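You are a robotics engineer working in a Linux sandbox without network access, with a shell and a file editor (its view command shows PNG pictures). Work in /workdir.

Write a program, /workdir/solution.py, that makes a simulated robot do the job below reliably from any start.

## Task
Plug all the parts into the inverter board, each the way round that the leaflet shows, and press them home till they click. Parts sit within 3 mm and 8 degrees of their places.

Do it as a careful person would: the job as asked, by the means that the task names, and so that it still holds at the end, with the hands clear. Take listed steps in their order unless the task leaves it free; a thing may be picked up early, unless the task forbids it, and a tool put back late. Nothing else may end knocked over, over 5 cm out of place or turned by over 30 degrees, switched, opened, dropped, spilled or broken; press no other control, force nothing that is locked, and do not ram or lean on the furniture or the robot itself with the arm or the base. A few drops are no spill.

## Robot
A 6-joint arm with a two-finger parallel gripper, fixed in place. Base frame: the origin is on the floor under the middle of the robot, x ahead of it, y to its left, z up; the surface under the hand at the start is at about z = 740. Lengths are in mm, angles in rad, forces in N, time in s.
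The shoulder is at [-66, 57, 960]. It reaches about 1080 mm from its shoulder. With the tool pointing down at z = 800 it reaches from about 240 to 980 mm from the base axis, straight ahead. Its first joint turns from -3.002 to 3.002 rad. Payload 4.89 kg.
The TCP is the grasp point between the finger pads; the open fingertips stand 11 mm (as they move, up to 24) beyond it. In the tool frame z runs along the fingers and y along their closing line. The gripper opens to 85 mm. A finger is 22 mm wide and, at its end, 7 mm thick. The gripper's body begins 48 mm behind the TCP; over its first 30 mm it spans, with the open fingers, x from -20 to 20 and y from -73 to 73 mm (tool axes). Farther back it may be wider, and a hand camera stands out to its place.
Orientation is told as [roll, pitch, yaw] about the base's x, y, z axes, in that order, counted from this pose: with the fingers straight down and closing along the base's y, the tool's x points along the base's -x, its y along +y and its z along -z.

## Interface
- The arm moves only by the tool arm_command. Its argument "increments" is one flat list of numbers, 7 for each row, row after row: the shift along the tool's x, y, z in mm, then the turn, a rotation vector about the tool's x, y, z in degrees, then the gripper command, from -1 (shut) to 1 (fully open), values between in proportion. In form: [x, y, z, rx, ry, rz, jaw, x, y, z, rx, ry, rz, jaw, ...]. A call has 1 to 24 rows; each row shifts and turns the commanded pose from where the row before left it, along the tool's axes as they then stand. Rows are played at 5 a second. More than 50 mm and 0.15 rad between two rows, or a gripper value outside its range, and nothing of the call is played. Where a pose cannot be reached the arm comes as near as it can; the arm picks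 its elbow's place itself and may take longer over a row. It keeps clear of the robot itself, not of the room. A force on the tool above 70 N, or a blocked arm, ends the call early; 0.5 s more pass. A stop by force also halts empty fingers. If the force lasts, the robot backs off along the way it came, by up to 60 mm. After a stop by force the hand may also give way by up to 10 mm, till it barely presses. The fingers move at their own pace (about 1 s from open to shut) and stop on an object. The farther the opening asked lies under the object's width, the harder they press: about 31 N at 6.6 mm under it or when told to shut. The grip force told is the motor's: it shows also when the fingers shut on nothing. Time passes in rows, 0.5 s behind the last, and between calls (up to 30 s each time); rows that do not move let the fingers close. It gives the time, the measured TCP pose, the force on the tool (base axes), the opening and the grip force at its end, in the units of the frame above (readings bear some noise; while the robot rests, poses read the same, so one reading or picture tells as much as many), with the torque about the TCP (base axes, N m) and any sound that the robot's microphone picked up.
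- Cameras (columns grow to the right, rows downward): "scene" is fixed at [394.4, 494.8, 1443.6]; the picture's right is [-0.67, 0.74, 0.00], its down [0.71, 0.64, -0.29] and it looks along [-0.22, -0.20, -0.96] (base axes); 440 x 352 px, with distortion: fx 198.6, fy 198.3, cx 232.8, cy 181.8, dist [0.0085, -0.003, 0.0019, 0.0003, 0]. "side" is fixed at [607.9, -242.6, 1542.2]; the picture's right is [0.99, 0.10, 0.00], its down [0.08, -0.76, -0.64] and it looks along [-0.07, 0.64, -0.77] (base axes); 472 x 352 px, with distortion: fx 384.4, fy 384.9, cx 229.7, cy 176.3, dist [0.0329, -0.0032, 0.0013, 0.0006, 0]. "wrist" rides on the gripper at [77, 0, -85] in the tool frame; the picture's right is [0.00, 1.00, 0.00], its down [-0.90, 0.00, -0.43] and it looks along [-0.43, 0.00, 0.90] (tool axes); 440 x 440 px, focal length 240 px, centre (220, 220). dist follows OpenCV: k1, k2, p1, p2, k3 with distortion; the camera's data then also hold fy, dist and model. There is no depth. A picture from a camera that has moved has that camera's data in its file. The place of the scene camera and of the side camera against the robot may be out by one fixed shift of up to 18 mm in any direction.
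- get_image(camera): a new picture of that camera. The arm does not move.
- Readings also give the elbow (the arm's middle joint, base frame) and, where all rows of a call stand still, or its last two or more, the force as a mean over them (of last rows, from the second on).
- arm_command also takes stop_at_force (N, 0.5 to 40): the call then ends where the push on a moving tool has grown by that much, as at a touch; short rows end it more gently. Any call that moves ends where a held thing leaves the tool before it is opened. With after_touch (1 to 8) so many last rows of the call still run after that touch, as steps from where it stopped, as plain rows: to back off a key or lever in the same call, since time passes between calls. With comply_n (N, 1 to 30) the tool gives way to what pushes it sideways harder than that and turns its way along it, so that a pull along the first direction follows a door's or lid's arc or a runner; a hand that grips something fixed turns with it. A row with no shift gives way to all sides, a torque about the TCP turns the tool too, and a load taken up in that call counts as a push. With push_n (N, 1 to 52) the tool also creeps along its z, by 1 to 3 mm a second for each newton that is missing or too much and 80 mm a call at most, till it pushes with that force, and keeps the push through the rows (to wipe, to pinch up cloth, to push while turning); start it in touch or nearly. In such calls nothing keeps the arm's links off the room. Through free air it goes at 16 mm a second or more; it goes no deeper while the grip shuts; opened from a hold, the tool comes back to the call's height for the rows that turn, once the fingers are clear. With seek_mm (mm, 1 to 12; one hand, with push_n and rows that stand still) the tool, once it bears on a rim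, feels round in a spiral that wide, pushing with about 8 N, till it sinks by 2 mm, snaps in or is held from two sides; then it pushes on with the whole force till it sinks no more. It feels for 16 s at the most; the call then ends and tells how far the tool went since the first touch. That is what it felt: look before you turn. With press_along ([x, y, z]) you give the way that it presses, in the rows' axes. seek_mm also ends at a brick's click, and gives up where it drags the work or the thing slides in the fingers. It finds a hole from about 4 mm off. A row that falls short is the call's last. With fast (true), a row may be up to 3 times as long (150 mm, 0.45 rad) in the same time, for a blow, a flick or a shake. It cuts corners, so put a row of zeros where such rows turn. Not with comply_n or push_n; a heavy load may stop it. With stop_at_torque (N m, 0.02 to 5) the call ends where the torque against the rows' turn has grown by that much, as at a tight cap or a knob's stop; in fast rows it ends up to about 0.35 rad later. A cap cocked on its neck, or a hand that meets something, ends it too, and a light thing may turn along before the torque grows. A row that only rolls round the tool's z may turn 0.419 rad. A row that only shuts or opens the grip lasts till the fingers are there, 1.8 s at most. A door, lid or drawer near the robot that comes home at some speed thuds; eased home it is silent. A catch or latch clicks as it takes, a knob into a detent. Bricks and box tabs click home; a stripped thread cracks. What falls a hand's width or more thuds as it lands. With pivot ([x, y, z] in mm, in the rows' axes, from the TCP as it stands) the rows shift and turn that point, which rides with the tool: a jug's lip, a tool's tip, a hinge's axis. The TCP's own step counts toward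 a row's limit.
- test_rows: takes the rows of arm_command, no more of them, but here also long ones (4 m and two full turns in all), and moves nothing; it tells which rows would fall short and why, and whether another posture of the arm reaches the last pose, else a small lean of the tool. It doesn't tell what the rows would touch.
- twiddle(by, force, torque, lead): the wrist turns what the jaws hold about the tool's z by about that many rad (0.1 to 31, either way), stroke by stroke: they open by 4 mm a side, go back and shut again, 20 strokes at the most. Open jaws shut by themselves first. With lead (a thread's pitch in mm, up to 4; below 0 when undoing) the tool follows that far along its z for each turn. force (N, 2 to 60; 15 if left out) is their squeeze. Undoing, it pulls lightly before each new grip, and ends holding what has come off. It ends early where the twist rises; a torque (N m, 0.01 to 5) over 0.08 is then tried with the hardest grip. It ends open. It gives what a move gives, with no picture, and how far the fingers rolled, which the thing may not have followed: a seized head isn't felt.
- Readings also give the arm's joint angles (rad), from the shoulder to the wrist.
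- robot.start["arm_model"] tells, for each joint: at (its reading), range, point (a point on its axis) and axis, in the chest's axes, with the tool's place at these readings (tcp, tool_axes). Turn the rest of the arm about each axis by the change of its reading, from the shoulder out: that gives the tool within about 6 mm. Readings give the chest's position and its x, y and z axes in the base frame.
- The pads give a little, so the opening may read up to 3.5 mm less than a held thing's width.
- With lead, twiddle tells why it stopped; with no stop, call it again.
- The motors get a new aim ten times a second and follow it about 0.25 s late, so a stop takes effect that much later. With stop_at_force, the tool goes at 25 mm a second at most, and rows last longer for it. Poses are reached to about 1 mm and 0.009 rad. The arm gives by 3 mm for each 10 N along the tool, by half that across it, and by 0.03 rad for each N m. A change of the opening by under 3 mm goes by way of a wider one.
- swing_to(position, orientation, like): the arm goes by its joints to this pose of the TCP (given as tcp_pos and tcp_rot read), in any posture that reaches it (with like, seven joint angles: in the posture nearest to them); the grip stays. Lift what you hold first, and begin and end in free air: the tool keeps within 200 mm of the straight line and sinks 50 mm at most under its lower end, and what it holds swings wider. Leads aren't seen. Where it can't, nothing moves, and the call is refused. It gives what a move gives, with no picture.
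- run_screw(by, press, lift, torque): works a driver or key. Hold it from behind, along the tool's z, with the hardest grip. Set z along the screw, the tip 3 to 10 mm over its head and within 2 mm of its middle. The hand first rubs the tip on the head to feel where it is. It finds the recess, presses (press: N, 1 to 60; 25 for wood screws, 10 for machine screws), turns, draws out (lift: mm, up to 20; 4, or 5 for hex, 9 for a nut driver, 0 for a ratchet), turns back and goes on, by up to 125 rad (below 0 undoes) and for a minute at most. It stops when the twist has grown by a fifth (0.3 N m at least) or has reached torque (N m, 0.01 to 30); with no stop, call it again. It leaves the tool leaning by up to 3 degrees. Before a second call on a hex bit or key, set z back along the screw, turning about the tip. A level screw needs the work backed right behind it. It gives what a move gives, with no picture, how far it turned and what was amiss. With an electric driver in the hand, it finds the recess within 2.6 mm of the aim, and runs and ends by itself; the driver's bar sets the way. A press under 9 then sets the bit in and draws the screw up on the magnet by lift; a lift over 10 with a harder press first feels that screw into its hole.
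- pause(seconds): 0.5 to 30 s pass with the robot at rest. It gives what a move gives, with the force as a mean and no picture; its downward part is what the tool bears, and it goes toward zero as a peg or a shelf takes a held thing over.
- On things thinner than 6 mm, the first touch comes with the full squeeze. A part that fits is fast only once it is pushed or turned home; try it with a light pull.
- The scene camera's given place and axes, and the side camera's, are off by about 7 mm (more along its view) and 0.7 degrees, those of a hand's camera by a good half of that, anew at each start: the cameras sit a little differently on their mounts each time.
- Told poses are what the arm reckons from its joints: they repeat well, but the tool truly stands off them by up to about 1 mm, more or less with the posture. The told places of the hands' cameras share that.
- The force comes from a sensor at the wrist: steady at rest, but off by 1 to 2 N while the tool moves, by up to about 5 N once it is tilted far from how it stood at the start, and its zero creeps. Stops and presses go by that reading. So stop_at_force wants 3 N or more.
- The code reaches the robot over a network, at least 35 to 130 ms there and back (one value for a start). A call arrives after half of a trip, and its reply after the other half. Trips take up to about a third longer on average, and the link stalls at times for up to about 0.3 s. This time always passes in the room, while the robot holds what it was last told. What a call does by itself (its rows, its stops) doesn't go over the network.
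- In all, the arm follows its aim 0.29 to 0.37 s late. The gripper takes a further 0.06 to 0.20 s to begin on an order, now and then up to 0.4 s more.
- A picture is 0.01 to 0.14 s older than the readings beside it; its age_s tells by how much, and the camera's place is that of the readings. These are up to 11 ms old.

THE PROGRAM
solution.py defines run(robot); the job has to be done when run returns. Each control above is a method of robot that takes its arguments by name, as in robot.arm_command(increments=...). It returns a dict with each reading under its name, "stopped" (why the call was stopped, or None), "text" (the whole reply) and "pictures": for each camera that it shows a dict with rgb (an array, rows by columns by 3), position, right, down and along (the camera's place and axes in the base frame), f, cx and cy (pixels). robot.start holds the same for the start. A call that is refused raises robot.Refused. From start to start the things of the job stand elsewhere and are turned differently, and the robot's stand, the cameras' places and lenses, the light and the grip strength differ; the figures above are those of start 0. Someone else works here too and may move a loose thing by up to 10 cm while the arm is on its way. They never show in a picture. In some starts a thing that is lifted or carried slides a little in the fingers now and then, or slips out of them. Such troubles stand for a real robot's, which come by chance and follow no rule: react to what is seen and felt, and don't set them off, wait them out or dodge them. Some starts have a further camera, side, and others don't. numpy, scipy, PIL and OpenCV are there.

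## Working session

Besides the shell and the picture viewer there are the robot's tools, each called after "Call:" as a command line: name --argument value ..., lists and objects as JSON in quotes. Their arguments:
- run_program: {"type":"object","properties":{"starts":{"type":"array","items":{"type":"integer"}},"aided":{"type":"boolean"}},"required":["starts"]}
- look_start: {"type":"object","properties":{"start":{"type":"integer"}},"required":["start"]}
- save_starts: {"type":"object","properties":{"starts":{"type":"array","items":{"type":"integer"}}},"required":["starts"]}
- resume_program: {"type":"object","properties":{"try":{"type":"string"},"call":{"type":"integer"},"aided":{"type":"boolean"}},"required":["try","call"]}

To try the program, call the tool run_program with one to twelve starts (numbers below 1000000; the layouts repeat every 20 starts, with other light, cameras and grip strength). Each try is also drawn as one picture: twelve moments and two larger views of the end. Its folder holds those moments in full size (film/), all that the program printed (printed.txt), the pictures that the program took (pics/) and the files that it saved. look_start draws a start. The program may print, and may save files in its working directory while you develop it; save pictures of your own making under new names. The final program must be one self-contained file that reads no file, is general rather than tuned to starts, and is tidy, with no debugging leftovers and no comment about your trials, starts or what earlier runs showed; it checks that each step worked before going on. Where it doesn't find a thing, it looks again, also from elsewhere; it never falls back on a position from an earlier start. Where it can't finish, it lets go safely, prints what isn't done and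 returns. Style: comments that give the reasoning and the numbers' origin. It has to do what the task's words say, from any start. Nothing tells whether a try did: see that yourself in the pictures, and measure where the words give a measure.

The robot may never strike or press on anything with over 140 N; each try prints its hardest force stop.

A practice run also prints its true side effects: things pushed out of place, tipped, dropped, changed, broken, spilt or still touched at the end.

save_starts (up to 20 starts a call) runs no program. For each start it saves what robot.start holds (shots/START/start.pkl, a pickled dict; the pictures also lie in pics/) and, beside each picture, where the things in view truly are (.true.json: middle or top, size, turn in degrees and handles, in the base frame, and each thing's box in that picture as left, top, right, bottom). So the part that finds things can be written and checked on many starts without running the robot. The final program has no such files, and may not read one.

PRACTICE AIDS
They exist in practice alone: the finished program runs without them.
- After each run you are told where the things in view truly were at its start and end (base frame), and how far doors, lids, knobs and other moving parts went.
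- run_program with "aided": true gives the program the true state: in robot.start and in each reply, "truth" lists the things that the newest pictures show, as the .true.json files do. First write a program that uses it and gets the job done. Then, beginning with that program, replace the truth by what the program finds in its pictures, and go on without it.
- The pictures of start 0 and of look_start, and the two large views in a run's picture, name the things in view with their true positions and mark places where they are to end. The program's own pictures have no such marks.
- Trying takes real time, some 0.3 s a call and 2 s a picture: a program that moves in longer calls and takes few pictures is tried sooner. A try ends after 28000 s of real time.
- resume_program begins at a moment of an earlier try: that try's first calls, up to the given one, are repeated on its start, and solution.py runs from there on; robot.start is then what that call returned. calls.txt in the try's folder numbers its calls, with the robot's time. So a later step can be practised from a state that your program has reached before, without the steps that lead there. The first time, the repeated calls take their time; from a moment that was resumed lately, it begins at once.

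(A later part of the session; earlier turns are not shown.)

```bash
cd /workdir && python3 build.py && wc -l src/* solution.py && cat build.py sub.py
```

```text
    43 src/a2_paints.py
    82 src/a_geometry.py
   213 src/b_shapes.py
    52 src/c_kinematics.py
   239 src/d_things.py
   259 src/e_pictures.py
   140 src/f_board.py
   253 src/g_parts.py
   118 src/h_arm.py
   162 src/i_room.py
   289 src/j_grasps.py
   577 src/k_job.py
  2427 solution.py
  4854 total
import glob,sys
src=''.join(open(f).read() for f in ['src/a_geometry.py','src/a2_paints.py']+[f for f in sorted(glob.glob('src/[b-z]*.py'))])
extra=''.join(open(f).read() for f in sys.argv[1:])
open('solution.py','w').write(src+extra)
def sub(f,a,b,n=1):
    f='/workdir/src/'+f+'.py'; s=open(f).read(); assert s.count(a)>=1,(f,a); open(f,'w').write(s.replace(a,b) if n==0 else s.replace(a,b,n))
```

```bash
cd /workdir && cat src/a_geometry.py src/a2_paints.py src/b_shapes.py src/c_kinematics.py
```

```text
import functools
import itertools
import math

import cv2
import numpy as np
from scipy.spatial import ConvexHull, KDTree
from scipy.spatial.transform import Rotation

# ======================================================================================
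# Poses: 4 x 4 matrices, lengths in mm
# ======================================================================================

X, Y, Z = np.eye(3)
TOOL_DOWN = np.diag([-1.0, 1.0, -1.0])  # the tool's axes at roll = pitch = yaw = 0


def log(*args):
    print(*args)


def unit(v):
    v = np.asarray(v, float)
    return v / np.maximum(np.linalg.norm(v, axis=-1, keepdims=True), 1e-12)


def turn(axis, degrees):
    return cv2.Rodrigues(unit(axis) * np.radians(degrees))[0]


def pose(R=None, p=(0, 0, 0)):
    T = np.eye(4)
    if R is not None:
        T[:3, :3] = R
    T[:3, 3] = p
    return T


def inverse(T):
    return pose(T[:3, :3].T, -T[:3, :3].T @ T[:3, 3])


def place(T, points):
    return np.asarray(points, float) @ T[:3, :3].T + T[:3, 3]


def shifted(T, by):
    return pose(T[:3, :3], T[:3, 3] + by)


def rotvec(R):
    return Rotation.from_matrix(R).as_rotvec()


def twisted(T, twist, about):
    """T shifted by twist[:3] and turned by the rotation vector twist[3:] about a point."""
    R = cv2.Rodrigues(np.array(twist[3:6], float))[0]
    return pose(R, about - R @ about + twist[:3]) @ T


def twist_between(A, B, point=(0, 0, 0)):
    """Shift of a point that rides on A, and the rotation vector, which take A to B."""
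    return np.r_[place(B, point) - place(A, point), rotvec(B[:3, :3] @ A[:3, :3].T)]


def apart(A, B, point=(0, 0, 0)):
    """How far two poses differ: mm at the given point, and degrees."""
    twist = twist_between(A, B, point)
    return np.linalg.norm(twist[:3]), np.degrees(np.linalg.norm(twist[3:]))


def between(A, B, share, point=(0, 0, 0)):
    return twisted(A, share * twist_between(A, B, point), place(A, point))


def heading(v):
    return np.degrees(np.arctan2(v[1], v[0]))


def level(degrees):
    return np.array([np.cos(np.radians(degrees)), np.sin(np.radians(degrees)), 0.0])


# ======================================================================================
# Paints
# ======================================================================================

# Hue and its leeway (degrees), range of saturation and range of brightness of each paint, as
# measured in pictures that are balanced so that the grey mat reads 150, 150, 150.
PAINTS = {
    "mat": (0, 180, (0, 0.04), (70, 225)),
    "table": (141, 10, (0.1, 0.18), (75, 230)),
    "pcb": (141, 9, (0.15, 0.7), (45, 170)),
    "black": (0, 180, (0, 0.1), (0, 90)),
    "grey": (0, 180, (0, 0.08), (25, 190)),
    "white": (0, 180, (0, 0.13), (90, 500)),
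    "metal": (0, 180, (0, 0.2), (65, 500)),
    "navy": (-137, 20, (0.13, 0.6), (22, 170)),
    "blue": (-144, 5, (0.38, 0.72), (55, 270)),
    "yellow": (50, 7, (0.42, 0.85), (90, 330)),
    "gold": (49, 9, (0.35, 0.85), (50, 260)),
    "copper": (38, 9, (0.45, 0.85), (45, 200)),
    "orange": (22, 4, (0.43, 0.8), (65, 320)),
    "green": (123, 5, (0.29, 0.62), (40, 220)),
    "purple": (-92, 13, (0.18, 0.75), (28, 140)),
    "red": (0, 6, (0.32, 0.95), (30, 150)),
}
# "any" is for print, holes and other patches that are of no one colour.
PAINT = {name: index for index, name in enumerate([*PAINTS, "any"])}


def likeness_to_paints(rgb):
    """For each paint, how well each pixel fits it, from 0 to 1. Grain is about 2.5 levels."""
    red, green, blue = cv2.split(rgb)
    value = np.maximum(np.maximum(red, green), blue)
    chroma, hue = cv2.cartToPolar(red - (green + blue) / 2, 0.866 * (green - blue), angleInDegrees=True)
    maps = np.zeros((len(PAINT), *value.shape), np.float32)
    for index, (middle, leeway, saturation, brightness) in enumerate(PAINTS.values()):
        off_hue = np.maximum(np.abs((hue - middle + 180) % 360 - 180) - leeway, 0) * (np.pi / 180)
        off_chroma = chroma - np.clip(chroma, saturation[0] * value, saturation[1] * value)
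        off_value = value - np.clip(value, *brightness)
        maps[index] = np.exp(-0.5 * ((off_hue * chroma / (2 + 0.05 * chroma)) ** 2 +
                                     (off_chroma / (1.5 + 0.025 * value)) ** 2 +
                                     (off_value / (3 + 0.1 * value)) ** 2))
    return maps

# ======================================================================================
# Shapes: every thing is a set of boxes and cylinders with flat marks on them
# ======================================================================================

# Axes in which a prism's outline is drawn, for each direction in which it is drawn out.
PRISM_AXES = {"z": np.array([X, Y, Z]), "y": np.array([X, Z, Y]), "x": np.array([Y, Z, X])}


def ball_of_directions(count):
    """Directions spread evenly, on a golden spiral."""
    z = 1 - 2 * (np.arange(count) + 0.5) / count
    around = np.arange(count) * np.pi * (3 - np.sqrt(5))
    return np.c_[np.sqrt(1 - z * z) * np.cos(around), np.sqrt(1 - z * z) * np.sin(around), z]


DIRECTIONS = ball_of_directions(200)


class Prism:
    """A convex outline drawn out from lo to hi along an axis.

    bevel is the radius of its rounded edges; a smooth prism stands for a cylinder. With facing
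    (+1 or -1) it is only a mark on a face that looks that way along the axis. sides gives each
    side a paint of its own. A prism that is not crisp shows no edges worth looking for.
    """

    def __init__(self, outline, lo, hi, paint, axis="z", bevel=0.0, smooth=False, facing=0,
                 sides=None, crisp=True):
        self.outline, self.lo, self.hi = np.array(outline, float), lo, hi  # anticlockwise
        self.axes, self.bevel, self.smooth = PRISM_AXES[axis], bevel, smooth
        self.facing, self.crisp = facing, crisp
        self.paint, self.side_paints = paint, sides or [paint] * len(self.outline)
        self.steps = np.roll(self.outline, -1, 0) - self.outline
        self.outward = unit(self.steps[:, ::-1] * [1, -1])
        self.corners = np.r_[self.lift(self.outline, lo), self.lift(self.outline, hi)]
        self.normals = np.r_[self.lift(self.outward, 0), [-self.axes[2], self.axes[2]]]
        self.offsets = np.r_[(self.outward * self.outline).sum(1), -lo, hi]

    def lift(self, flat, height):
        return np.c_[flat, np.broadcast_to(height, len(flat))] @ self.axes

    def block(self):
        """Middle, axes, half sizes and radius of the outline's corners, as one row."""
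        low, high = np.r_[self.outline.min(0), self.lo], np.r_[self.outline.max(0), self.hi]
        half = (high - low) / 2
        return np.r_[(low + half) @ self.axes, self.axes.ravel(), half, half[:2].min() * self.smooth]

    def edges(self, spacing):
        """Rows of: point, direction, the two faces' normals, bevel, smooth, length stood for."""
        rows = []

        def add(a, b, n1, n2, smooth=False):
            length = np.linalg.norm(b - a)
            count = max(1, int(length / spacing + 0.37))
            for s in (np.arange(count) + 0.5) / count:
                rows.append(np.r_[a + s * (b - a), (b - a) / length, n1, n2, self.bevel, smooth,
                                  length / count])

        n = len(self.outline)
        low, high, up = self.corners[:n], self.corners[n:], self.axes[2]
        for i in range(n):
            j = (i + 1) % n
            if self.facing:
                add(high[i], high[j], self.facing * up, self.facing * up)
            else:
                add(low[i], low[j], self.normals[i], -up)
                add(high[i], high[j], self.normals[i], up)
                add(low[j], high[j], self.normals[i], self.normals[j],
                    self.smooth and self.side_paints[i] == self.side_paints[j])
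        return np.array(rows)

    def skin(self, spacing):
        """Rows of: a point of the surface, its normal, the area that it stands for, its paint."""
        def spread(a, b):
            count = max(1, int(abs(b - a) / spacing + 0.6))
            return a + (b - a) * (np.arange(count) + 0.5) / count

        low, high = self.outline.min(0), self.outline.max(0)
        grid = np.array(list(itertools.product(spread(low[0], high[0]), spread(low[1], high[1]))))
        grid = grid[(grid @ self.outward.T <= self.offsets[:-2] + 1e-6).all(1)]
        area = cv2.contourArea(self.outline.astype(np.float32))
        patches = [(self.lift(grid, height), sign * self.axes[2], area, self.paint)
                   for sign, height in ((-1, self.lo), (1, self.hi))
                   if self.facing in (0, sign) and len(grid)]
        if not self.facing:
            for corner, step, normal, paint in zip(self.outline, self.steps, self.normals,
                                                   self.side_paints):
                length = np.linalg.norm(step)
                s, h = np.meshgrid(spread(0, length) / length, spread(self.lo, self.hi))
                patches.append((self.lift(corner + s.reshape(-1, 1) * step, h.ravel()), normal,
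                                length * (self.hi - self.lo), paint))
        return np.vstack([np.c_[points, np.tile(np.r_[normal, area / len(points), PAINT[paint]],
                                                (len(points), 1))]
                          for points, normal, area, paint in patches])


def rectangle(a, b):
    return [(a[0], b[0]), (a[1], b[0]), (a[1], b[1]), (a[0], b[1])]


def span(width, middle=0.0):
    return middle - width / 2, middle + width / 2


def circle(radius, a=0.0, b=0.0, count=8):
    angles = (np.arange(count) + 0.5) * 2 * np.pi / count
    # The corners lie as far outside the true circle as the sides' middles lie inside it.
    radius = radius * 2 / (1 + np.cos(np.pi / count))
    return np.c_[a + radius * np.cos(angles), b + radius * np.sin(angles)]


def box(x, y, z, paint, **more):
    return Prism(rectangle(x, y), z[0], z[1], paint, **more)


def mark(outline, height, paint, axis="z", facing=1, crisp=True):
    return Prism(outline, height, height, paint, axis, facing=facing, crisp=crisp)


class Shape:
    """Prisms in one frame."""

    def __init__(self, prisms, edge_spacing=2.0):
        self.prisms, self.edge_spacing = prisms, edge_spacing
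        self.solids = [p for p in prisms if not p.facing]
        self.corners = np.vstack([p.corners for p in self.solids])
        self.normals = np.vstack([p.normals for p in self.solids])
        self.offsets = np.concatenate([p.offsets for p in self.solids])
        self.first_face = np.cumsum([0] + [len(p.offsets) for p in self.solids[:-1]])
        self.middle = (self.corners.min(0) + self.corners.max(0)) / 2
        self.radius = np.linalg.norm(self.corners - self.middle, axis=1).max()
        self.blocks = np.array([p.block() for p in self.solids])
        # The paints that each solid may show, its marks' included, as a set of bits.
        self.solid_paints = np.array([
            sum(1 << PAINT[paint] for paint in {solid.paint, *solid.side_paints} | {
                m.paint for m in prisms if m.facing and
                (m.corners.mean(0) @ solid.normals.T - solid.offsets).max() < 1})
            for solid in self.solids])

    def edges(self):
        edges = np.vstack([p.edges(self.edge_spacing) for p in self.prisms if p.crisp])
        # An edge that is sunk in another prism never shows.
        return edges[self.gap(edges[:, :3] + 0.1 * (edges[:, 6:9] + edges[:, 9:12])) > -0.05]

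    @functools.lru_cache(maxsize=None)
    def skin(self, spacing):
        """Rows as Prism.skin gives them, and from which of the DIRECTIONS each can be seen."""
        skins = []
        for i, prism in enumerate(self.prisms):
            skin = prism.skin(spacing * (0.6 if prism.facing else 1))
            bare = self.gap(skin[:, :3] + 0.3 * skin[:, 3:6]) > 0
            for later in self.prisms[i + 1:]:
                if later.facing:
                    outside = (skin[:, :3] @ later.normals.T - later.offsets)[:, :-2].max(1)
                    bare &= (outside > 0) | (skin[:, 3:6] @ later.axes[2] * later.facing < 0.5)
            skins.append(skin[bare])
        skin = np.vstack(skins)
        lifted = skin[:, :3] + 0.6 * skin[:, 3:6]
        seen = [(skin[:, 3:6] @ d < 0.1) | ~self.hides(lifted, self.middle + 200 * d)
                for d in DIRECTIONS]
        return skin.astype(np.float32), np.array(seen)

    def gap(self, points):
        """Distance of points from the shape (negative inside; an underestimate off its edges)."""
        heights = points @ self.normals.T - self.offsets
        return np.maximum.reduceat(heights, self.first_face, axis=1).min(1)

    def hides(self, points, eye):
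        """Which of the points the shape hides from an eye; all in the shape's frame."""
        start = (points @ self.normals.T - self.offsets).astype(np.float32)
        rate = (self.normals @ eye - self.offsets).astype(np.float32) - start
        rate[np.abs(rate) < 1e-6] = 1e-6
        crossing = -start / rate
        enter = np.maximum.reduceat(np.where(rate < 0, crossing, 0), self.first_face, axis=1)
        leave = np.minimum.reduceat(np.where(rate > 0, crossing, 1), self.first_face, axis=1)
        return (leave > np.maximum(enter, 0) + 1e-3).any(1)


class Blocks:
    """The solids of placed shapes, [(shape, pose), ...], for measuring distances."""

    def __init__(self, placed):
        rows = np.vstack([shape.blocks for shape, _ in placed])
        T = np.array([T for shape, T in placed for _ in shape.blocks])
        self.middles = np.einsum("nij,nj->ni", T[:, :3, :3], rows[:, :3]) + T[:, :3, 3]
        self.axes = rows[:, 3:12].reshape(-1, 3, 3) @ T[:, :3, :3].transpose(0, 2, 1)
        self.halves, self.rounding = rows[:, 12:15], rows[:, 15]
        reach = np.einsum("ni,nij->nj", self.halves, np.abs(self.axes))
        self.low, self.high = self.middles - reach, self.middles + reach

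    def gaps(self, points, radii, far):
        """Distance of each ball from the nearest solid (negative inside), far at the most."""
        reach, columns = np.broadcast_to(radii + far, len(points)), points.T.copy()
        low, high = columns - reach, columns + reach
        near = np.flatnonzero((self.high > low.min(1)).all(1) & (self.low < high.max(1)).all(1))
        close = low[2] < self.high[near, 2, None]
        for k in (0, 1):
            close &= (low[k] < self.high[near, k, None]) & (high[k] > self.low[near, k, None])
        solid, ball = np.nonzero(close)
        solid = near[solid]
        local = np.einsum("nij,nj->ni", self.axes[solid], points[ball] - self.middles[solid])
        out, rounding = np.abs(local) - self.halves[solid], self.rounding[solid]
        side = outside(out[:, 0] + rounding, out[:, 1] + rounding) - rounding
        gaps = np.full(len(points), float(far))
        np.minimum.at(gaps, ball, outside(side, out[:, 2]) + far - reach[ball])
        return gaps


def outside(a, b):
    """Signed distance from a corner, given the signed distances from its two sides."""
    return np.hypot(np.maximum(a, 0), np.maximum(b, 0)) + np.minimum(np.maximum(a, b), 0)

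# ======================================================================================
# The arm's kinematics. Link lengths and joint ranges are those of the robot's arm model.
# ======================================================================================

SHOULDER = np.array([60.0, 0.0, 960.0])  # where the first two axes meet
UPPER_ARM, FOREARM, SIDE_OFFSET, WRIST_OFFSET, HAND = 425.0, 392.0, 134.0, 100.0, 242.0
NEAREST = 230.0  # the shoulder's housing sweeps 200 mm round the column; the hand keeps out of that
# The ranges, less a margin; the elbow and the fifth joint also keep off their singular ends.
JOINTS_LOW = np.array([-2.9, -1.6, 0.22, -1.1, 0.35, -3.0])
JOINTS_HIGH = np.array([2.9, 1.9, 2.8, 4.7, 2.8, 3.0])


def joints_for(T):
    """Joint angles for a tool pose, elbow up and wrist as at the start; None if out of reach."""
    z = T[:3, 2]
    w = T[:3, 3] - HAND * z - SHOULDER
    far = math.hypot(w[0], w[1])
    if min(far, math.hypot(*(T[:2, 3] - SHOULDER[:2]))) < NEAREST:
        return None
    q1 = math.atan2(w[1], w[0]) - math.asin(SIDE_OFFSET / far)
    c, s = math.cos(q1), math.sin(q1)
    out, side = z[0] * c + z[1] * s, z[1] * c - z[0] * s
    slope = math.atan2(-out, -z[2])  # of the link between the fourth and the fifth joint
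    x = w[0] * c + w[1] * s - WRIST_OFFSET * math.cos(slope)
    h = w[2] + WRIST_OFFSET * math.sin(slope)
    bend = (x * x + h * h - UPPER_ARM ** 2 - FOREARM ** 2) / (2 * UPPER_ARM * FOREARM)
    if abs(bend) >= 1:
        return None
    q3 = math.acos(bend)
    q2 = math.atan2(x, h) - math.atan2(FOREARM * math.sin(q3), UPPER_ARM + FOREARM * bend)
    link = np.array([c * math.cos(slope), s * math.cos(slope), -math.sin(slope)])
    q = np.array([q1, q2, q3, q2 + q3 - slope, math.acos(max(-1.0, min(1.0, side))),
                  math.atan2(T[:3, 1] @ link, -T[:3, 0] @ link)])
    return q if (q > JOINTS_LOW).all() and (q < JOINTS_HIGH).all() else None


def chain(q):
    """The tool's pose at these joint angles, and the middles of the elbow and the three wrists."""
    out, side = level(math.degrees(q[0])), level(math.degrees(q[0]) + 90)
    elbow = SHOULDER + UPPER_ARM * (math.sin(q[1]) * out + math.cos(q[1]) * Z)
    forearm_end = elbow + FOREARM * (math.sin(q[1] + q[2]) * out + math.cos(q[1] + q[2]) * Z)
    slope = q[1] + q[2] - q[3]
    link = math.cos(slope) * out - math.sin(slope) * Z
    ahead = -math.sin(slope) * out - math.cos(slope) * Z
    z = math.cos(q[4]) * side + math.sin(q[4]) * ahead
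    across = math.cos(q[4]) * ahead - math.sin(q[4]) * side
    x = -math.cos(q[5]) * link - math.sin(q[5]) * across
    y = math.sin(q[5]) * link - math.cos(q[5]) * across
    second = forearm_end + SIDE_OFFSET * side
    third = second + WRIST_OFFSET * link
    return pose(np.array([x, y, z]).T, third + HAND * z), np.array([elbow, forearm_end, second, third])
```

```bash
cd /workdir && cat src/d_things.py src/e_pictures.py
```

```text
# ======================================================================================
# The kit. Sizes are measured from close pictures, and from the fingers' opening on the parts.
#
# The board's frame has x along its long side, toward the relay; y toward the leaflet; z up from
# the mat. A part's frame stands in the middle of its body's underside and, once the part is
# seated the way round that the leaflet shows, has the board's axes: the capacitor's stripe
# toward +x, the cards' chips and the terminals' wire holes toward -y, the relay's bar and the
# wide end of the sensor's wedge toward -x.
# ======================================================================================

PCB_TOP, MAT_THICKNESS = 30.5, 8.0
MAT = ((-390, 390), (-115, 250))
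TABLE = ((-600, 600), (-370, 465))


class Kind:
    """A kind of part.

    seats: where its sockets are, with their size, the height of their tops and their paint.
    nests: the black holders on the mat that fit it, each with its turn in degrees.
    grips: where the pads may bear: closing axis, ranges of x, y and z, what it costs, and the
    frame that these are told in if that is not the part's.
    A keyed part's pins fit one way round only; a reversible part is right either way round.
    """

    def __init__(self, name, prisms, seats, socket, nests, grips, keyed=False, reversible=False):
        self.name, self.shape, self.keyed, self.reversible = name, Shape(prisms), keyed, reversible
        self.paint, self.round = prisms[0].paint, prisms[0].smooth and prisms[0].axes[2, 2] == 1
        self.pin_length, self.height = -self.shape.corners[:, 2].min(), self.shape.corners[:, 2].max()
        self.grips = grips
        width, depth, top, paint = socket
        self.seats = [pose(None, (x, y, top)) for x, y in seats]
        self.sockets = [box(span(width, x), span(depth, y), (PCB_TOP - 1, top), paint) for x, y in seats]
        # A nest is a copy of the socket, 1.5 mm larger, without the top millimetre's lead-in.
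        top -= PCB_TOP + 0.9
        self.nests = [pose(turn(Z, degrees), (x, y, top)) for x, y, degrees in nests]
        self.nest_boxes = [box(span((depth if degrees else width) + 1.5, x),
                               span((width if degrees else depth) + 1.5, y), (-1, top), "black")
                           for x, y, degrees in nests]

    def marked(self):
        """Which points of the fine skin lie on the body, but differ from its main paint."""
        skin, _ = self.shape.skin(1.2)
        on_body = Shape(self.shape.solids[:1]).gap(skin[:, :3] - 0.7 * skin[:, 3:6]) < 0
        return on_body & (skin[:, 2] > 1) & ~np.isin(skin[:, 7], (PAINT[self.paint], PAINT["any"]))

    def lying(self):
        """The turns that lay the part on each of its sides."""
        return [turn(X, 90) @ turn(Z, roll) for roll in range(0, 360, 45 if self.round else 90)]

    def rests(self):
        """The turns in which it may be found: upright, upside down, on a side, or propped."""
        turns = [np.eye(3), turn(X, 180), *self.lying]
        blocks = self.shape.blocks
        weight_at = np.average(blocks[:, :3], axis=0, weights=blocks[:, 12:15].prod(1))
        faces = ConvexHull(self.shape.corners).equations
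        for normal, offset in zip(faces[:, :3], faces[:, 3]):
            foot = weight_at - (normal @ weight_at + offset) * normal
            stable = (faces[:, :3] @ foot + faces[:, 3]).max() < 0.01
            if stable and all(R[2] @ normal > -0.88 for R in turns):
                turns.append(turn(np.cross(normal, -Z), np.degrees(np.arccos(-normal[2]))))
        return turns


def pins(places, length, width=1.4, depth=1.4):
    return [box(span(width, x), span(depth), (-length, 0), "metal", crisp=width > 5) for x in places]


def card(name, paint, width, height, chip, lamp, tabs, **more):
    chip_x, chip_z = chip
    prisms = [box(span(width), span(1.6), (0, height), paint),
              box(chip_x, (-10.2, -0.8), chip_z, "black", bevel=0.4),
              box(lamp[0], (-4.2, -0.8), lamp[1], "any", crisp=False),
              *[box(span(w, x), span(1.6), (-8, 0), "gold") for x, w in tabs]]
    return Kind(name, prisms, grips=[(Y, chip_x, (-10.2, 0.8), chip_z, 0),
                                     (X, span(width), span(1.6), (0, height), 2),
                                     (X, chip_x, (-10.2, -0.8), chip_z, 2),
                                     (Z, chip_x, (-10.2, -0.8), chip_z, 4)], keyed=True, **more)


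def block_grips(width, depth, height, pin_length):
    """Across either pair of sides; or, only to move the part, from its top to its pins' ends."""
    return [(X, span(width), span(depth), (0, height), 0.2),
            (Y, span(width), span(depth), (0, height), 0),
            (Z, span(width - 8), span(2), (-pin_length, height), 4)]


def ring_grip(degrees, reach, cost):
    """Through the middle of the choke's ring, aslant: to its far side, or on to a pin's end."""
    return X, (-19, reach), span(12), span(2.6), cost, pose(turn(Y, degrees), 23.3 * Z)


def terminal(name, paint, width, screws, **more):
    prisms = [box(span(width), span(16.7), (0, 20.8), paint, bevel=0.7),
              *[box(span(6, x), span(6), (-8.5, 0), paint, bevel=0.5) for x in screws],
              *[mark(circle(2.85, x, 0, 10), 21.1, "metal") for x in screws],
              *[mark(rectangle(span(6.6, x), (6, 14)), -8.55, "black", "y", -1) for x in screws]]
    return Kind(name, prisms, grips=block_grips(width, 16.7, 20.8, 8.5), **more)


# In the order of the leaflet's steps.
KINDS = [
    card("gate driver card", "purple", 35.8, 34.2, chip=((-14.9, 6.2), (15.5, 32.3)),
         lamp=((9.7, 15.1), (21.2, 29.3)), tabs=((-7.2, 16.5), (10.5, 9.2)),
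         seats=[(-24, 58), (26, 58), (-24, 13), (26, 13)], socket=(40.2, 9.2, 41, "black"),
         nests=[(-270, 120, 0), (-200, 120, 0), (200, 120, 0), (270, 120, 0)]),
    Kind("capacitor",
         [Prism(circle(14.85, count=30), 0, 40.1, "navy", bevel=1, smooth=True,
                sides=["white"] * 2 + ["navy"] * 25 + ["white"] * 3),
          *pins((-5, 5), 6), mark(circle(11.5, count=20), 40.3, "metal"),
          mark(rectangle((11.1, 14.4), span(11.4)), 40.6, "white")],
         seats=[(-94, -36), (-94, 11), (-94, 58)], socket=(26.2, 22.2, 38, "black"),
         nests=[(-200, 50, 0), (-270, 50, 90), (-340, 50, 0)],
         grips=[(X, span(30), span(1), (1, 39), 0), (Z, span(11), span(1.4), (-6, 40.1), 4)]),
    Kind("current sensor",
         [box(span(29.8), span(13.4), (0, 27.4), "blue", bevel=0.7), *pins((-9, 3, 9), 6.6),
          mark([(-9.5, -4.6), (10, -0.9), (10, 0.9), (-9.5, 4.6)], 27.7, "white")],
         seats=[(95, 8)], socket=(30.4, 14.4, 39, "white"), nests=[(270, 50, 90)],
         grips=block_grips(29.8, 13.4, 27.4, 6.6), keyed=True),
    Kind("ring choke",
         [Prism(circle(17.9, 0, 23.3, 30), -6.4, 6.4, "copper", "y", bevel=1.5, smooth=True),
          box(span(35.7), span(19.6), (0, 4.7), "black", bevel=0.5), *pins((-12, 12), 6.6),
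          *[mark(circle(9.2, 0, 23.3, 16), 6.4 * side, "any", "y", side) for side in (-1, 1)]],
         seats=[(95, 55)], socket=(36.4, 20.4, 39, "white"), nests=[(340, 50, 0)],
         grips=[(Y, span(26), span(16), (11, 38), 0), ring_grip(0, 19, 0.2),
                *[ring_grip(side * 15, 19, 2) for side in (-1, 1)],
                *[ring_grip(degrees, 32.4, 6) for degrees in (67, 113)]],
         reversible=True),
    card("control card", "red", 60, 40.6, chip=((-25, 10.4), (20.2, 37.9)),
         lamp=((18.4, 23.5), (27.6, 35.7)), tabs=((-9.4, 34.4), (19.4, 13.1)),
         seats=[(4, -28)], socket=(64.2, 9.2, 41, "black"), nests=[(210, -15, 0)]),
    Kind("relay",
         [box(span(28.8), span(25.8), (0, 25.4), "black", bevel=0.7),
          *pins((-8,), 8.6, 5, 1), *pins((3, 9.5), 8.6, 2.8, 1),
          mark(rectangle((-12.7, -6), span(22.5)), 25.7, "white"),
          mark(rectangle((-4, 12.5), span(19)), 25.7, "any", crisp=False)],
         seats=[(100, -36)], socket=(32.3, 26.3, 41, "grey"), nests=[(200, 50, 0)],
         grips=block_grips(28.8, 25.8, 25.4, 8.6), keyed=True),
    Kind("fuse",
         [box(span(28.8), span(6.6), (0, 18.6), "yellow", bevel=0.5),
          box(span(28.8), span(8.6), (18.5, 22), "yellow", bevel=0.5), *pins((-8, 8), 11.6, 8.3)],
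         seats=[(-45, -68), (0, -68)], socket=(34.2, 12.3, 44, "black"),
         nests=[(-200, -15, 0), (-270, -15, 90)],
         grips=[(X, span(28.8), span(6.6), (0, 22), 0), (Y, span(28.8), span(8.6), (18.5, 22), 0),
                (Z, span(22), span(1.4), (-11.6, 22), 4)], reversible=True),
    terminal("green terminal block", "green", 30.5, (-10.2, 0, 10.2), seats=[(55, -72)],
             socket=(34.9, 14.4, 41, "green"), nests=[(300, -15, 0)]),
    terminal("orange terminal block", "orange", 20.2, (-5.1, 5.1), seats=[(-112, -73)],
             socket=(24.7, 14.4, 41, "orange"), nests=[(-340, -15, 0)]),
]


def board_prisms():
    heat_sink = box(span(270), span(170), (-1, PCB_TOP - 1.5), "grey", crisp=False)
    pcb = box(span(270), span(170), (PCB_TOP - 1.6, PCB_TOP), "pcb")
    # White bars beside the capacitors' sockets show where the stripes go.
    bars = [mark(rectangle((-77.8, -69.3), span(22.5, y)), PCB_TOP, "white") for y in (-36, 11, 58)]
    return [heat_sink, pcb, *bars, *[p for kind in KINDS for p in kind.sockets + kind.nest_boxes]]


BOARD = Shape(board_prisms(), edge_spacing=4.0)
# The mat has black sides, and black lettering in one corner.
MAT_SHAPE = Shape([box(*MAT, (-MAT_THICKNESS, 0), "mat"),
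                   box(MAT[0], span(0.2, MAT[1][0]), (-MAT_THICKNESS, 0), "black"),
                   box(MAT[0], span(0.2, MAT[1][1]), (-MAT_THICKNESS, 0), "black"),
                   box(span(0.2, MAT[0][0]), MAT[1], (-MAT_THICKNESS, 0), "black"),
                   box(span(0.2, MAT[0][1]), MAT[1], (-MAT_THICKNESS, 0), "black"),
                   box((-378, -285), (-110, -96), (-1, 0), "black")])
# The table stands in a corner of the room. Nothing lower than its top is of use to the arm.
TABLE_SHAPE = Shape([box(span(4000), span(4000), (-300, -MAT_THICKNESS), "table")])
WALLS = Shape([box(span(4000), (TABLE[1][1], 900), (-MAT_THICKNESS, 1500), "any"),
               box((TABLE[0][1], 1100), span(4000), (-MAT_THICKNESS, 1500), "any")])
# The leaflet, 420 by 325 mm, stands just behind the mat and leans back by 28 degrees.
LEAFLET = Shape([box(span(422), (0, 80), (-10, 328), "any")])
GROUND_SHAPES = [(MAT_SHAPE, pose()), (TABLE_SHAPE, pose())]
FIXTURES = [(BOARD, pose()), (WALLS, pose()), (LEAFLET, pose(turn(X, -28.3), (0, 253, -MAT_THICKNESS)))]

# ======================================================================================
# The hand and the arm, as balls
# ======================================================================================

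FULL_OPENING, PAD_WIDTH, PAD_LENGTH = 85.0, 22.0, 37.5
# The wrist camera in the tool's frame, as the robot tells it: right, down, along, place.
MOUNT = pose(np.array([[0, 1, 0], [-0.9028, 0, -0.43], [-0.43, 0, 0.9028]]).T, (76.9, 0, -83.6))


def fingertip(opening):
    """How far the fingertips stand beyond the TCP: they swing on links of 57.5 mm."""
    return math.sqrt(57.5 ** 2 - (37 - (85.4 - opening) / 2) ** 2) - 33


def balls(x, y, z, radius):
    """Balls that fill a box, as rows of middle and radius."""
    def spread(low, high):
        inner = max(high - low - 2 * radius, 0)
        return (low + high) / 2 + np.linspace(-0.5, 0.5, math.ceil(inner / (1.6 * radius)) + 1) * inner

    return np.array([(*p, radius) for p in itertools.product(spread(*x), spread(*y), spread(*z))])


def rod(a, b, radius):
    count = math.ceil(np.linalg.norm(np.subtract(b, a)) / (1.2 * radius)) + 1
    return np.c_[np.linspace(a, b, count), np.full(count, radius)]


# A finger, with y counted out from the pad's face and z from its tip: the tip's corners, the
# pad, the stiffener behind it, the knuckle.
FINGER = np.vstack([[(x, y, 0, 0) for x in (-11, -5.5, 0, 5.5, 11) for y in (0, 7.5)],
                    balls((-11, 11), (0, 7.5), (-12, 0), 2),
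                    balls((-11, 11), (0, 7.5), (-39, -10), 3.75),
                    balls((-8, 8), (6, 14), (-38, -7), 4),
                    balls((-12, 12), (10, 22), (-42, -29), 6),
                    balls((-14, 14), (0, 32), (-58, -37), 7)])
# Palm, motor, coupling and force sensor; then the camera with its strut.
PALM = np.vstack([balls((-24, 24), (-38, 38), (-100, -62), 13), rod((0, 0, -108), (0, 0, -205), 43),
                  balls((66, 104), (-18, 18), (-114, -76), 10), rod((40, 0, -125), (80, 0, -105), 10)])


@functools.lru_cache(maxsize=None)
def hand_balls(opening):
    """The hand at an opening, in the tool's frame; the fingers' balls come first."""
    half, tip = opening / 2, fingertip(opening)
    crank = math.radians(-11 + 46 * (1 - opening / FULL_OPENING))
    elbow = (30.6 + 32 * math.cos(crank), -83.5 + 32 * math.sin(crank))
    links = np.vstack([rod((x, 13, -77.5), (x, half + 7.5, tip - 44.5), 7) for x in (-13, 0, 13)] +
                      [rod((x, *elbow), (x, half + 25.5, tip - 51), 8) for x in (-6, 6)] +
                      [rod((x, *elbow), (x, 30.6, -83.5), 9) for x in (-6, 6)])
    finger, mirror = FINGER + (0, half, tip, 0), (1, -1, 1, 1)
    return np.vstack([finger, finger * mirror, links, links * mirror, PALM])


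def arm_balls(q):
    """The wrist's housings and the forearm at these joint angles, in the base's frame."""
    elbow, first, second, third = chain(q)[1]
    return np.vstack([rod(elbow, first, 52), rod(first, second, 60), rod(second, third, 60)])

# ======================================================================================
# Pictures of the wrist camera
# ======================================================================================


class Calibration:
    """The board's pose in the base's frame, and how the wrist camera differs from what is told."""

    def __init__(self):
        self.board, self.mount_error, self.gain = pose(), pose(), np.ones(3, np.float32)


class View:
    """A picture and the place it was taken from, in the board's frame."""

    def __init__(self, picture, opening, calibration):
        axes = np.array([picture["right"], picture["down"], picture["along"]]).T
        self.told = pose(Rotation.from_matrix(axes).as_matrix(), picture["position"])
        self.picture, self.rgb, self.f = picture, picture["rgb"], picture["f"]
        self.centre = np.array([picture["cx"], picture["cy"]]) - 0.5  # pixels count from their middles
        self.size = np.array(self.rgb.shape[1::-1])
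        self.opening, self.calibration = opening, calibration
        self.settle()

    def settle(self):
        """Takes up the calibration as it now stands."""
        told = inverse(self.calibration.board) @ self.told
        camera = told @ self.calibration.mount_error
        self.tool, self.eye, self.axes = told @ inverse(MOUNT), camera[:3, 3], camera[:3, :3].T
        vars(self).pop("bench", None)
        self.hand = np.zeros(self.rgb.shape[:2], np.uint8)
        hand = hand_balls(round(self.opening))
        local = self.local(place(self.tool, hand[:, :3]))
        for (x, y, depth), radius in zip(local, hand[:, 3]):
            if depth > radius + 12:
                middle = np.round(self.centre + self.f * np.array([x, y]) / depth).astype(int)
                cv2.circle(self.hand, middle.tolist(), int(self.f * (radius + 2.5) / depth), 1, -1)

    def local(self, points):
        return (points - self.eye) @ self.axes.T

    def project(self, points):
        local = self.local(points)
        return self.centre + self.f * local[..., :2] / np.maximum(local[..., 2:], 1)

    def pixel_rate(self, points):
        """How the pixels of points move as the points do."""
        local = self.local(points)
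        slant = (local[:, :2] / local[:, 2:])[:, :, None]
        return self.f / local[:, 2, None, None] * (self.axes[None, :2] - slant * self.axes[2])

    def shows(self, points, past_hand=True):
        """Which points lie in the picture (and, with past_hand, clear of the hand)."""
        pixels = np.round(self.project(points)).astype(int)
        inside = (self.local(points)[:, 2] > 30) & ((pixels > 4) & (pixels < self.size - 5)).all(1)
        if past_hand:
            inside[inside] = self.hand[pixels[inside, 1], pixels[inside, 0]] == 0
        return inside

    def scale_at(self, point):
        """Pixels per mm."""
        return self.f / max(self.local(point)[2], 30)

    def tones(self):
        return to_tones(self.rgb)

    def plain_tones(self):
        """Without thin bright lines, such as the print round the sockets."""
        return to_tones(cv2.morphologyEx(self.rgb, cv2.MORPH_OPEN, np.ones((3, 3), np.uint8)))

    def likeness(self):
        balanced = self.rgb.astype(np.float32) * self.calibration.gain
        return (likeness_to_paints(cv2.GaussianBlur(balanced, (0, 0), 0.6)) * 255).astype(np.uint8)

    def draw(self, placed, low, nearness, paints):
        """Draws placed shapes into maps of the nearest solid's 1 / depth and of its paints.

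        The maps cover a window of the picture whose corner is the pixel low.
        """
        for shape, T in placed:
            R, origin = self.axes @ T[:3, :3], self.local(T[:3, 3])
            for solid, own_paints in zip(shape.solids, shape.solid_paints):
                corners, first, last = solid.corners @ R.T + origin, np.zeros(2, int), nearness.shape[::-1]
                if corners[:, 2].min() > 1:
                    pixels = self.centre - low + self.f * corners[:, :2] / corners[:, 2:]
                    first, last = np.clip([pixels.min(0), pixels.max(0) + 1], 0, last).astype(int)
                normals = solid.normals @ R.T
                offsets = solid.offsets + normals @ origin
                if corners[:, 2].max() < 1 or (first >= last).any() or offsets.min() > 0:
                    continue
                # On each face's plane 1 / depth is linear in the pixel. A ray is inside the solid
                # behind all the faces that look at the eye, and before all the others.
                x, y = (np.float32(np.arange(first[k], last[k]) + low[k] - self.centre[k]) / self.f
                        for k in (0, 1))
                a, b, c = np.float32(normals.T / (offsets + 1e-9))[:, :, None, None]
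                planes = (a * x + c) + b * y[:, None]
                enter, window = planes[offsets < 0].min(0), np.s_[first[1]:last[1], first[0]:last[0]]
                hit = enter > np.maximum(planes[offsets >= 0].max(0), nearness[window])
                nearness[window][hit], paints[window][hit] = enter[hit], own_paints

    def bench(self):
        """The maps of the bare bench. What lies on the ground is never hidden by it."""
        nearness, paints = np.zeros(self.hand.shape, np.float32), np.zeros(self.hand.shape, np.int32)
        self.draw(GROUND_SHAPES, np.zeros(2, int), nearness, paints)
        nearness[:] = 0
        self.draw(FIXTURES, np.zeros(2, int), nearness, paints)
        return nearness, paints


def to_tones(rgb):
    return cv2.GaussianBlur(rgb.astype(np.float32), (0, 0), 0.6)


def steps_in(profiles, apart_by):
    """The steps in colour along profiles, and their size against the grain, which grows with the light."""
    step = np.linalg.norm(profiles[:, apart_by:] - profiles[:, :-apart_by], axis=2)
    light = (profiles[:, apart_by:] + profiles[:, :-apart_by]).mean(2) / 2
    return step, step / (0.6 * np.sqrt(light + 8))


def sample(image, pixels, border=cv2.BORDER_REPLICATE):
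    """Bilinear look-up of an image at an array (rows, columns, 2) of pixel positions."""
    return cv2.remap(image, pixels.astype(np.float32), None, cv2.INTER_LINEAR, borderMode=border)


class Evidence:
    """What a view says for and against each paint, where the known things don't account for it.

    It covers a window round a point, or the whole picture. It says nothing of what a known thing
    or the hand would hide, nor where a thing of any colour shows, such as the leaflet with its
    pictures of parts. With held, the hand is behind the point instead.
    """

    def __init__(self, view, things, point=None, radius=60, held=False):
        self.view = view
        low, high, scale = np.zeros(2, int), view.size, view.f / view.eye[2]
        if point is not None:
            scale = view.scale_at(point)
            low = np.clip(view.project(point) - 1.4 * radius * scale, 0, view.size - 3).astype(int)
            high = np.clip(view.project(point) + 1.4 * radius * scale, low + 3, view.size).astype(int)
        window = np.s_[low[1]:high[1], low[0]:high[0]]
        self.low, self.size = low, high - low
        nearness, paints = (bench[window].copy() for bench in view.bench)
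        view.draw(things, low, nearness, paints)
        blind = (paints == 1 << PAINT["any"]) | (view.hand[window] > 0)
        paints[view.hand[window] > 0] |= 1 << PAINT["black"] | 1 << PAINT["grey"]
        # The known things may be out by a millimetre or so, and their edges are blurred.
        blur = np.ones((2 * round(0.8 + scale) + 1,) * 2, np.uint8)
        self.likeness = view.likeness[:, window[0], window[1]]
        explained = np.full(paints.shape, 40, np.uint8)  # what fits nothing counts a little against all
        for index in range(len(PAINTS)):
            expected = cv2.dilate((paints >> index & 1).astype(np.uint8), blur)
            explained = np.maximum(explained, self.likeness[index] * expected)
        # How deep into the scene each pixel sees.
        self.depth = 1 / np.maximum(cv2.dilate(nearness, blur), 1e-4) + 2
        self.depth[blind & (not held)] = self.depth[[0, -1]] = self.depth[:, [0, -1]] = 0
        self.open = self.depth > 0
        self.gain = (self.likeness.astype(np.float32) - explained) * (self.open / np.float32(255))
        self.gain[PAINT["any"]] = 0

    def look_up(self, shape, poses, spacing):
        """For each pose and point of the shape's skin: index into the maps, and area seen (px)."""
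        skin, seen = shape.skin(spacing)
        view = self.view
        axes = (view.axes @ poses[:, :3, :3]).astype(np.float32)
        origins = view.local(poses[:, :3, 3]).astype(np.float32)
        local = axes @ skin[:, :3].T + origins[:, :, None]
        scale = np.float32(view.f) / np.maximum(local[:, 2], 20)
        offset = view.centre - self.low + 0.5
        column = np.clip(local[:, 0] * scale + np.float32(offset[0]), 0, self.size[0] - 1).astype(int)
        row = np.clip(local[:, 1] * scale + np.float32(offset[1]), 0, self.size[1] - 1).astype(int)
        pixel = row * self.size[0] + column
        toward = unit(-np.einsum("nji,nj->ni", axes, origins) - shape.middle).astype(np.float32)
        area = np.maximum(toward @ skin[:, 3:6].T, 0) * seen[(toward @ DIRECTIONS.T).argmax(1)]
        area *= skin[:, 6] * scale * scale * (np.maximum(local[:, 2], 20) < self.depth.ravel()[pixel])
        return skin[:, 7].astype(int) * self.depth.size + pixel, area

    def score(self, shape, poses, spacing):
        """For each pose: the pixels that speak for it, less those that speak against it."""
        index, area = self.look_up(shape, poses, spacing)
        return (self.gain.ravel()[index] * area).sum(1)

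    def tally(self, shape, T):
        """Pixels of the shape at T that are in sight, that fit their paint, and their score."""
        index, area = self.look_up(shape, T[None], 2.0)
        area = area * (index < PAINT["any"] * self.depth.size)
        return np.array([area.sum(), (area * self.likeness.ravel()[index]).sum() / 255,
                         (area * self.gain.ravel()[index]).sum()])

    def marks_met(self, kind, T):
        """Pixels of a part's marks that stand out from the face they are on, less those that don't."""
        skin, _ = kind.shape.skin(1.2)
        index, area = (a[0] for a in self.look_up(kind.shape, T[None], 1.2))
        row, column = np.divmod(index % self.depth.size, self.size[0])
        colours = np.log(self.view.tones[row + self.low[1], column + self.low[0]] + 12)
        toward = unit(place(inverse(T), self.view.eye) - kind.shape.middle)
        total = 0.0
        for normal in (*np.eye(3), *-np.eye(3)):
            face = (area > 0) & (skin[:, 3:6] @ normal > 0.7)
            plain, marked = face & (skin[:, 7] == PAINT[kind.paint]), face & kind.marked
            if normal @ toward > 0.2 and plain.sum() > 20:
                # The faintest mark, a blurred wire hole, is 0.8 off in these logarithms; grain 0.1.
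                contrast = np.linalg.norm(colours[marked] - np.median(colours[plain], axis=0), axis=1)
                total += area[marked] @ np.clip((contrast - 0.4) / 0.25, -1, 1)
        return total

    def shows(self, points):
        column, row = np.clip(np.round(self.view.project(points)) - self.low, 0, self.size - 1).astype(int).T
        return self.view.shows(points, past_hand=False) & (self.view.local(points)[:, 2] < self.depth[row, column])


def visible_edges(view, shape, T, shows):
    """The edge points of a shape at T that a view shows: places, directions, lengths stood for."""
    e = shape.edges
    eye = place(inverse(T), view.eye)
    ray = unit(eye - e[:, :3])
    front1, front2 = (e[:, 6:9] * ray).sum(1), (e[:, 9:12] * ray).sum(1)
    outline = (front1 > 0) != (front2 > 0)
    # A crease beside a face seen almost edge-on merges with that face's other edge.
    crease = (np.minimum(front1, front2) > 0.15) & (e[:, 13] == 0)
    e, ray, outline = (a[outline | crease] for a in (e, ray, outline))
    # A rounded edge is seen where the line of sight grazes it; a rounded crease at its middle.
    both = e[:, 6:9] + e[:, 9:12]
    graze = unit(np.cross(e[:, 3:6], ray))
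    graze *= np.sign((graze * both).sum(1))[:, None]
    bulge = np.where(outline[:, None], graze, unit(both))
    inward = both / (1 + (e[:, 6:9] * e[:, 9:12]).sum(1))[:, None]
    points = place(T, e[:, :3] + e[:, 12:13] * (bulge - inward))
    seen = shows(points) & ~shape.hides(e[:, :3] + 0.25 * bulge + 0.3 * ray, eye)
    return points[seen], e[seen, 3:6] @ T[:3, :3].T, e[seen, 14]


def find_edges(view, tones, points, directions, reach):
    """Looks across each predicted edge, up to reach pixels, for the step in colour.

    Returns how a shift of each point moves its edge in the picture (px per mm), how far off
    the step lies (px), and how clear it is (0 to 1).
    """
    pixels, rate = view.project(points), view.pixel_rate(points)
    along = unit(np.einsum("nij,nj->ni", rate, directions))
    across = along[:, ::-1] * [1, -1]
    offsets = np.arange(-reach - 1, reach + 1.01, 0.5)
    line = pixels[:, None] + offsets[:, None] * across[:, None]
    profile = sum(sample(tones, line + s * along[:, None]) for s in (-1.2, 0, 1.2)) / 3
    step, size = steps_in(profile, 2)
    size, offsets = size[:, 1:-1], offsets[2:-2]
    peak = (step[:, 1:-1] >= step[:, :-2]) & (step[:, 1:-1] > step[:, 2:])
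    clear = size ** 2 / (size ** 2 + 1)
    merit = peak * clear * size ** 0.25 * np.exp(-0.5 * (offsets / (0.75 * reach)) ** 2)
    best, rows = merit.argmax(1), np.arange(len(points))
    left, top, right = (step[rows, best + k] for k in range(3))
    fraction = 0.5 * (left - right) / np.minimum(left - 2 * top + right, -1e-6)
    off = offsets[best] + 0.5 * np.clip(fraction, -0.5, 0.5)
    return np.einsum("ni,nij->nj", across, rate), off, (peak * clear)[rows, best]
```

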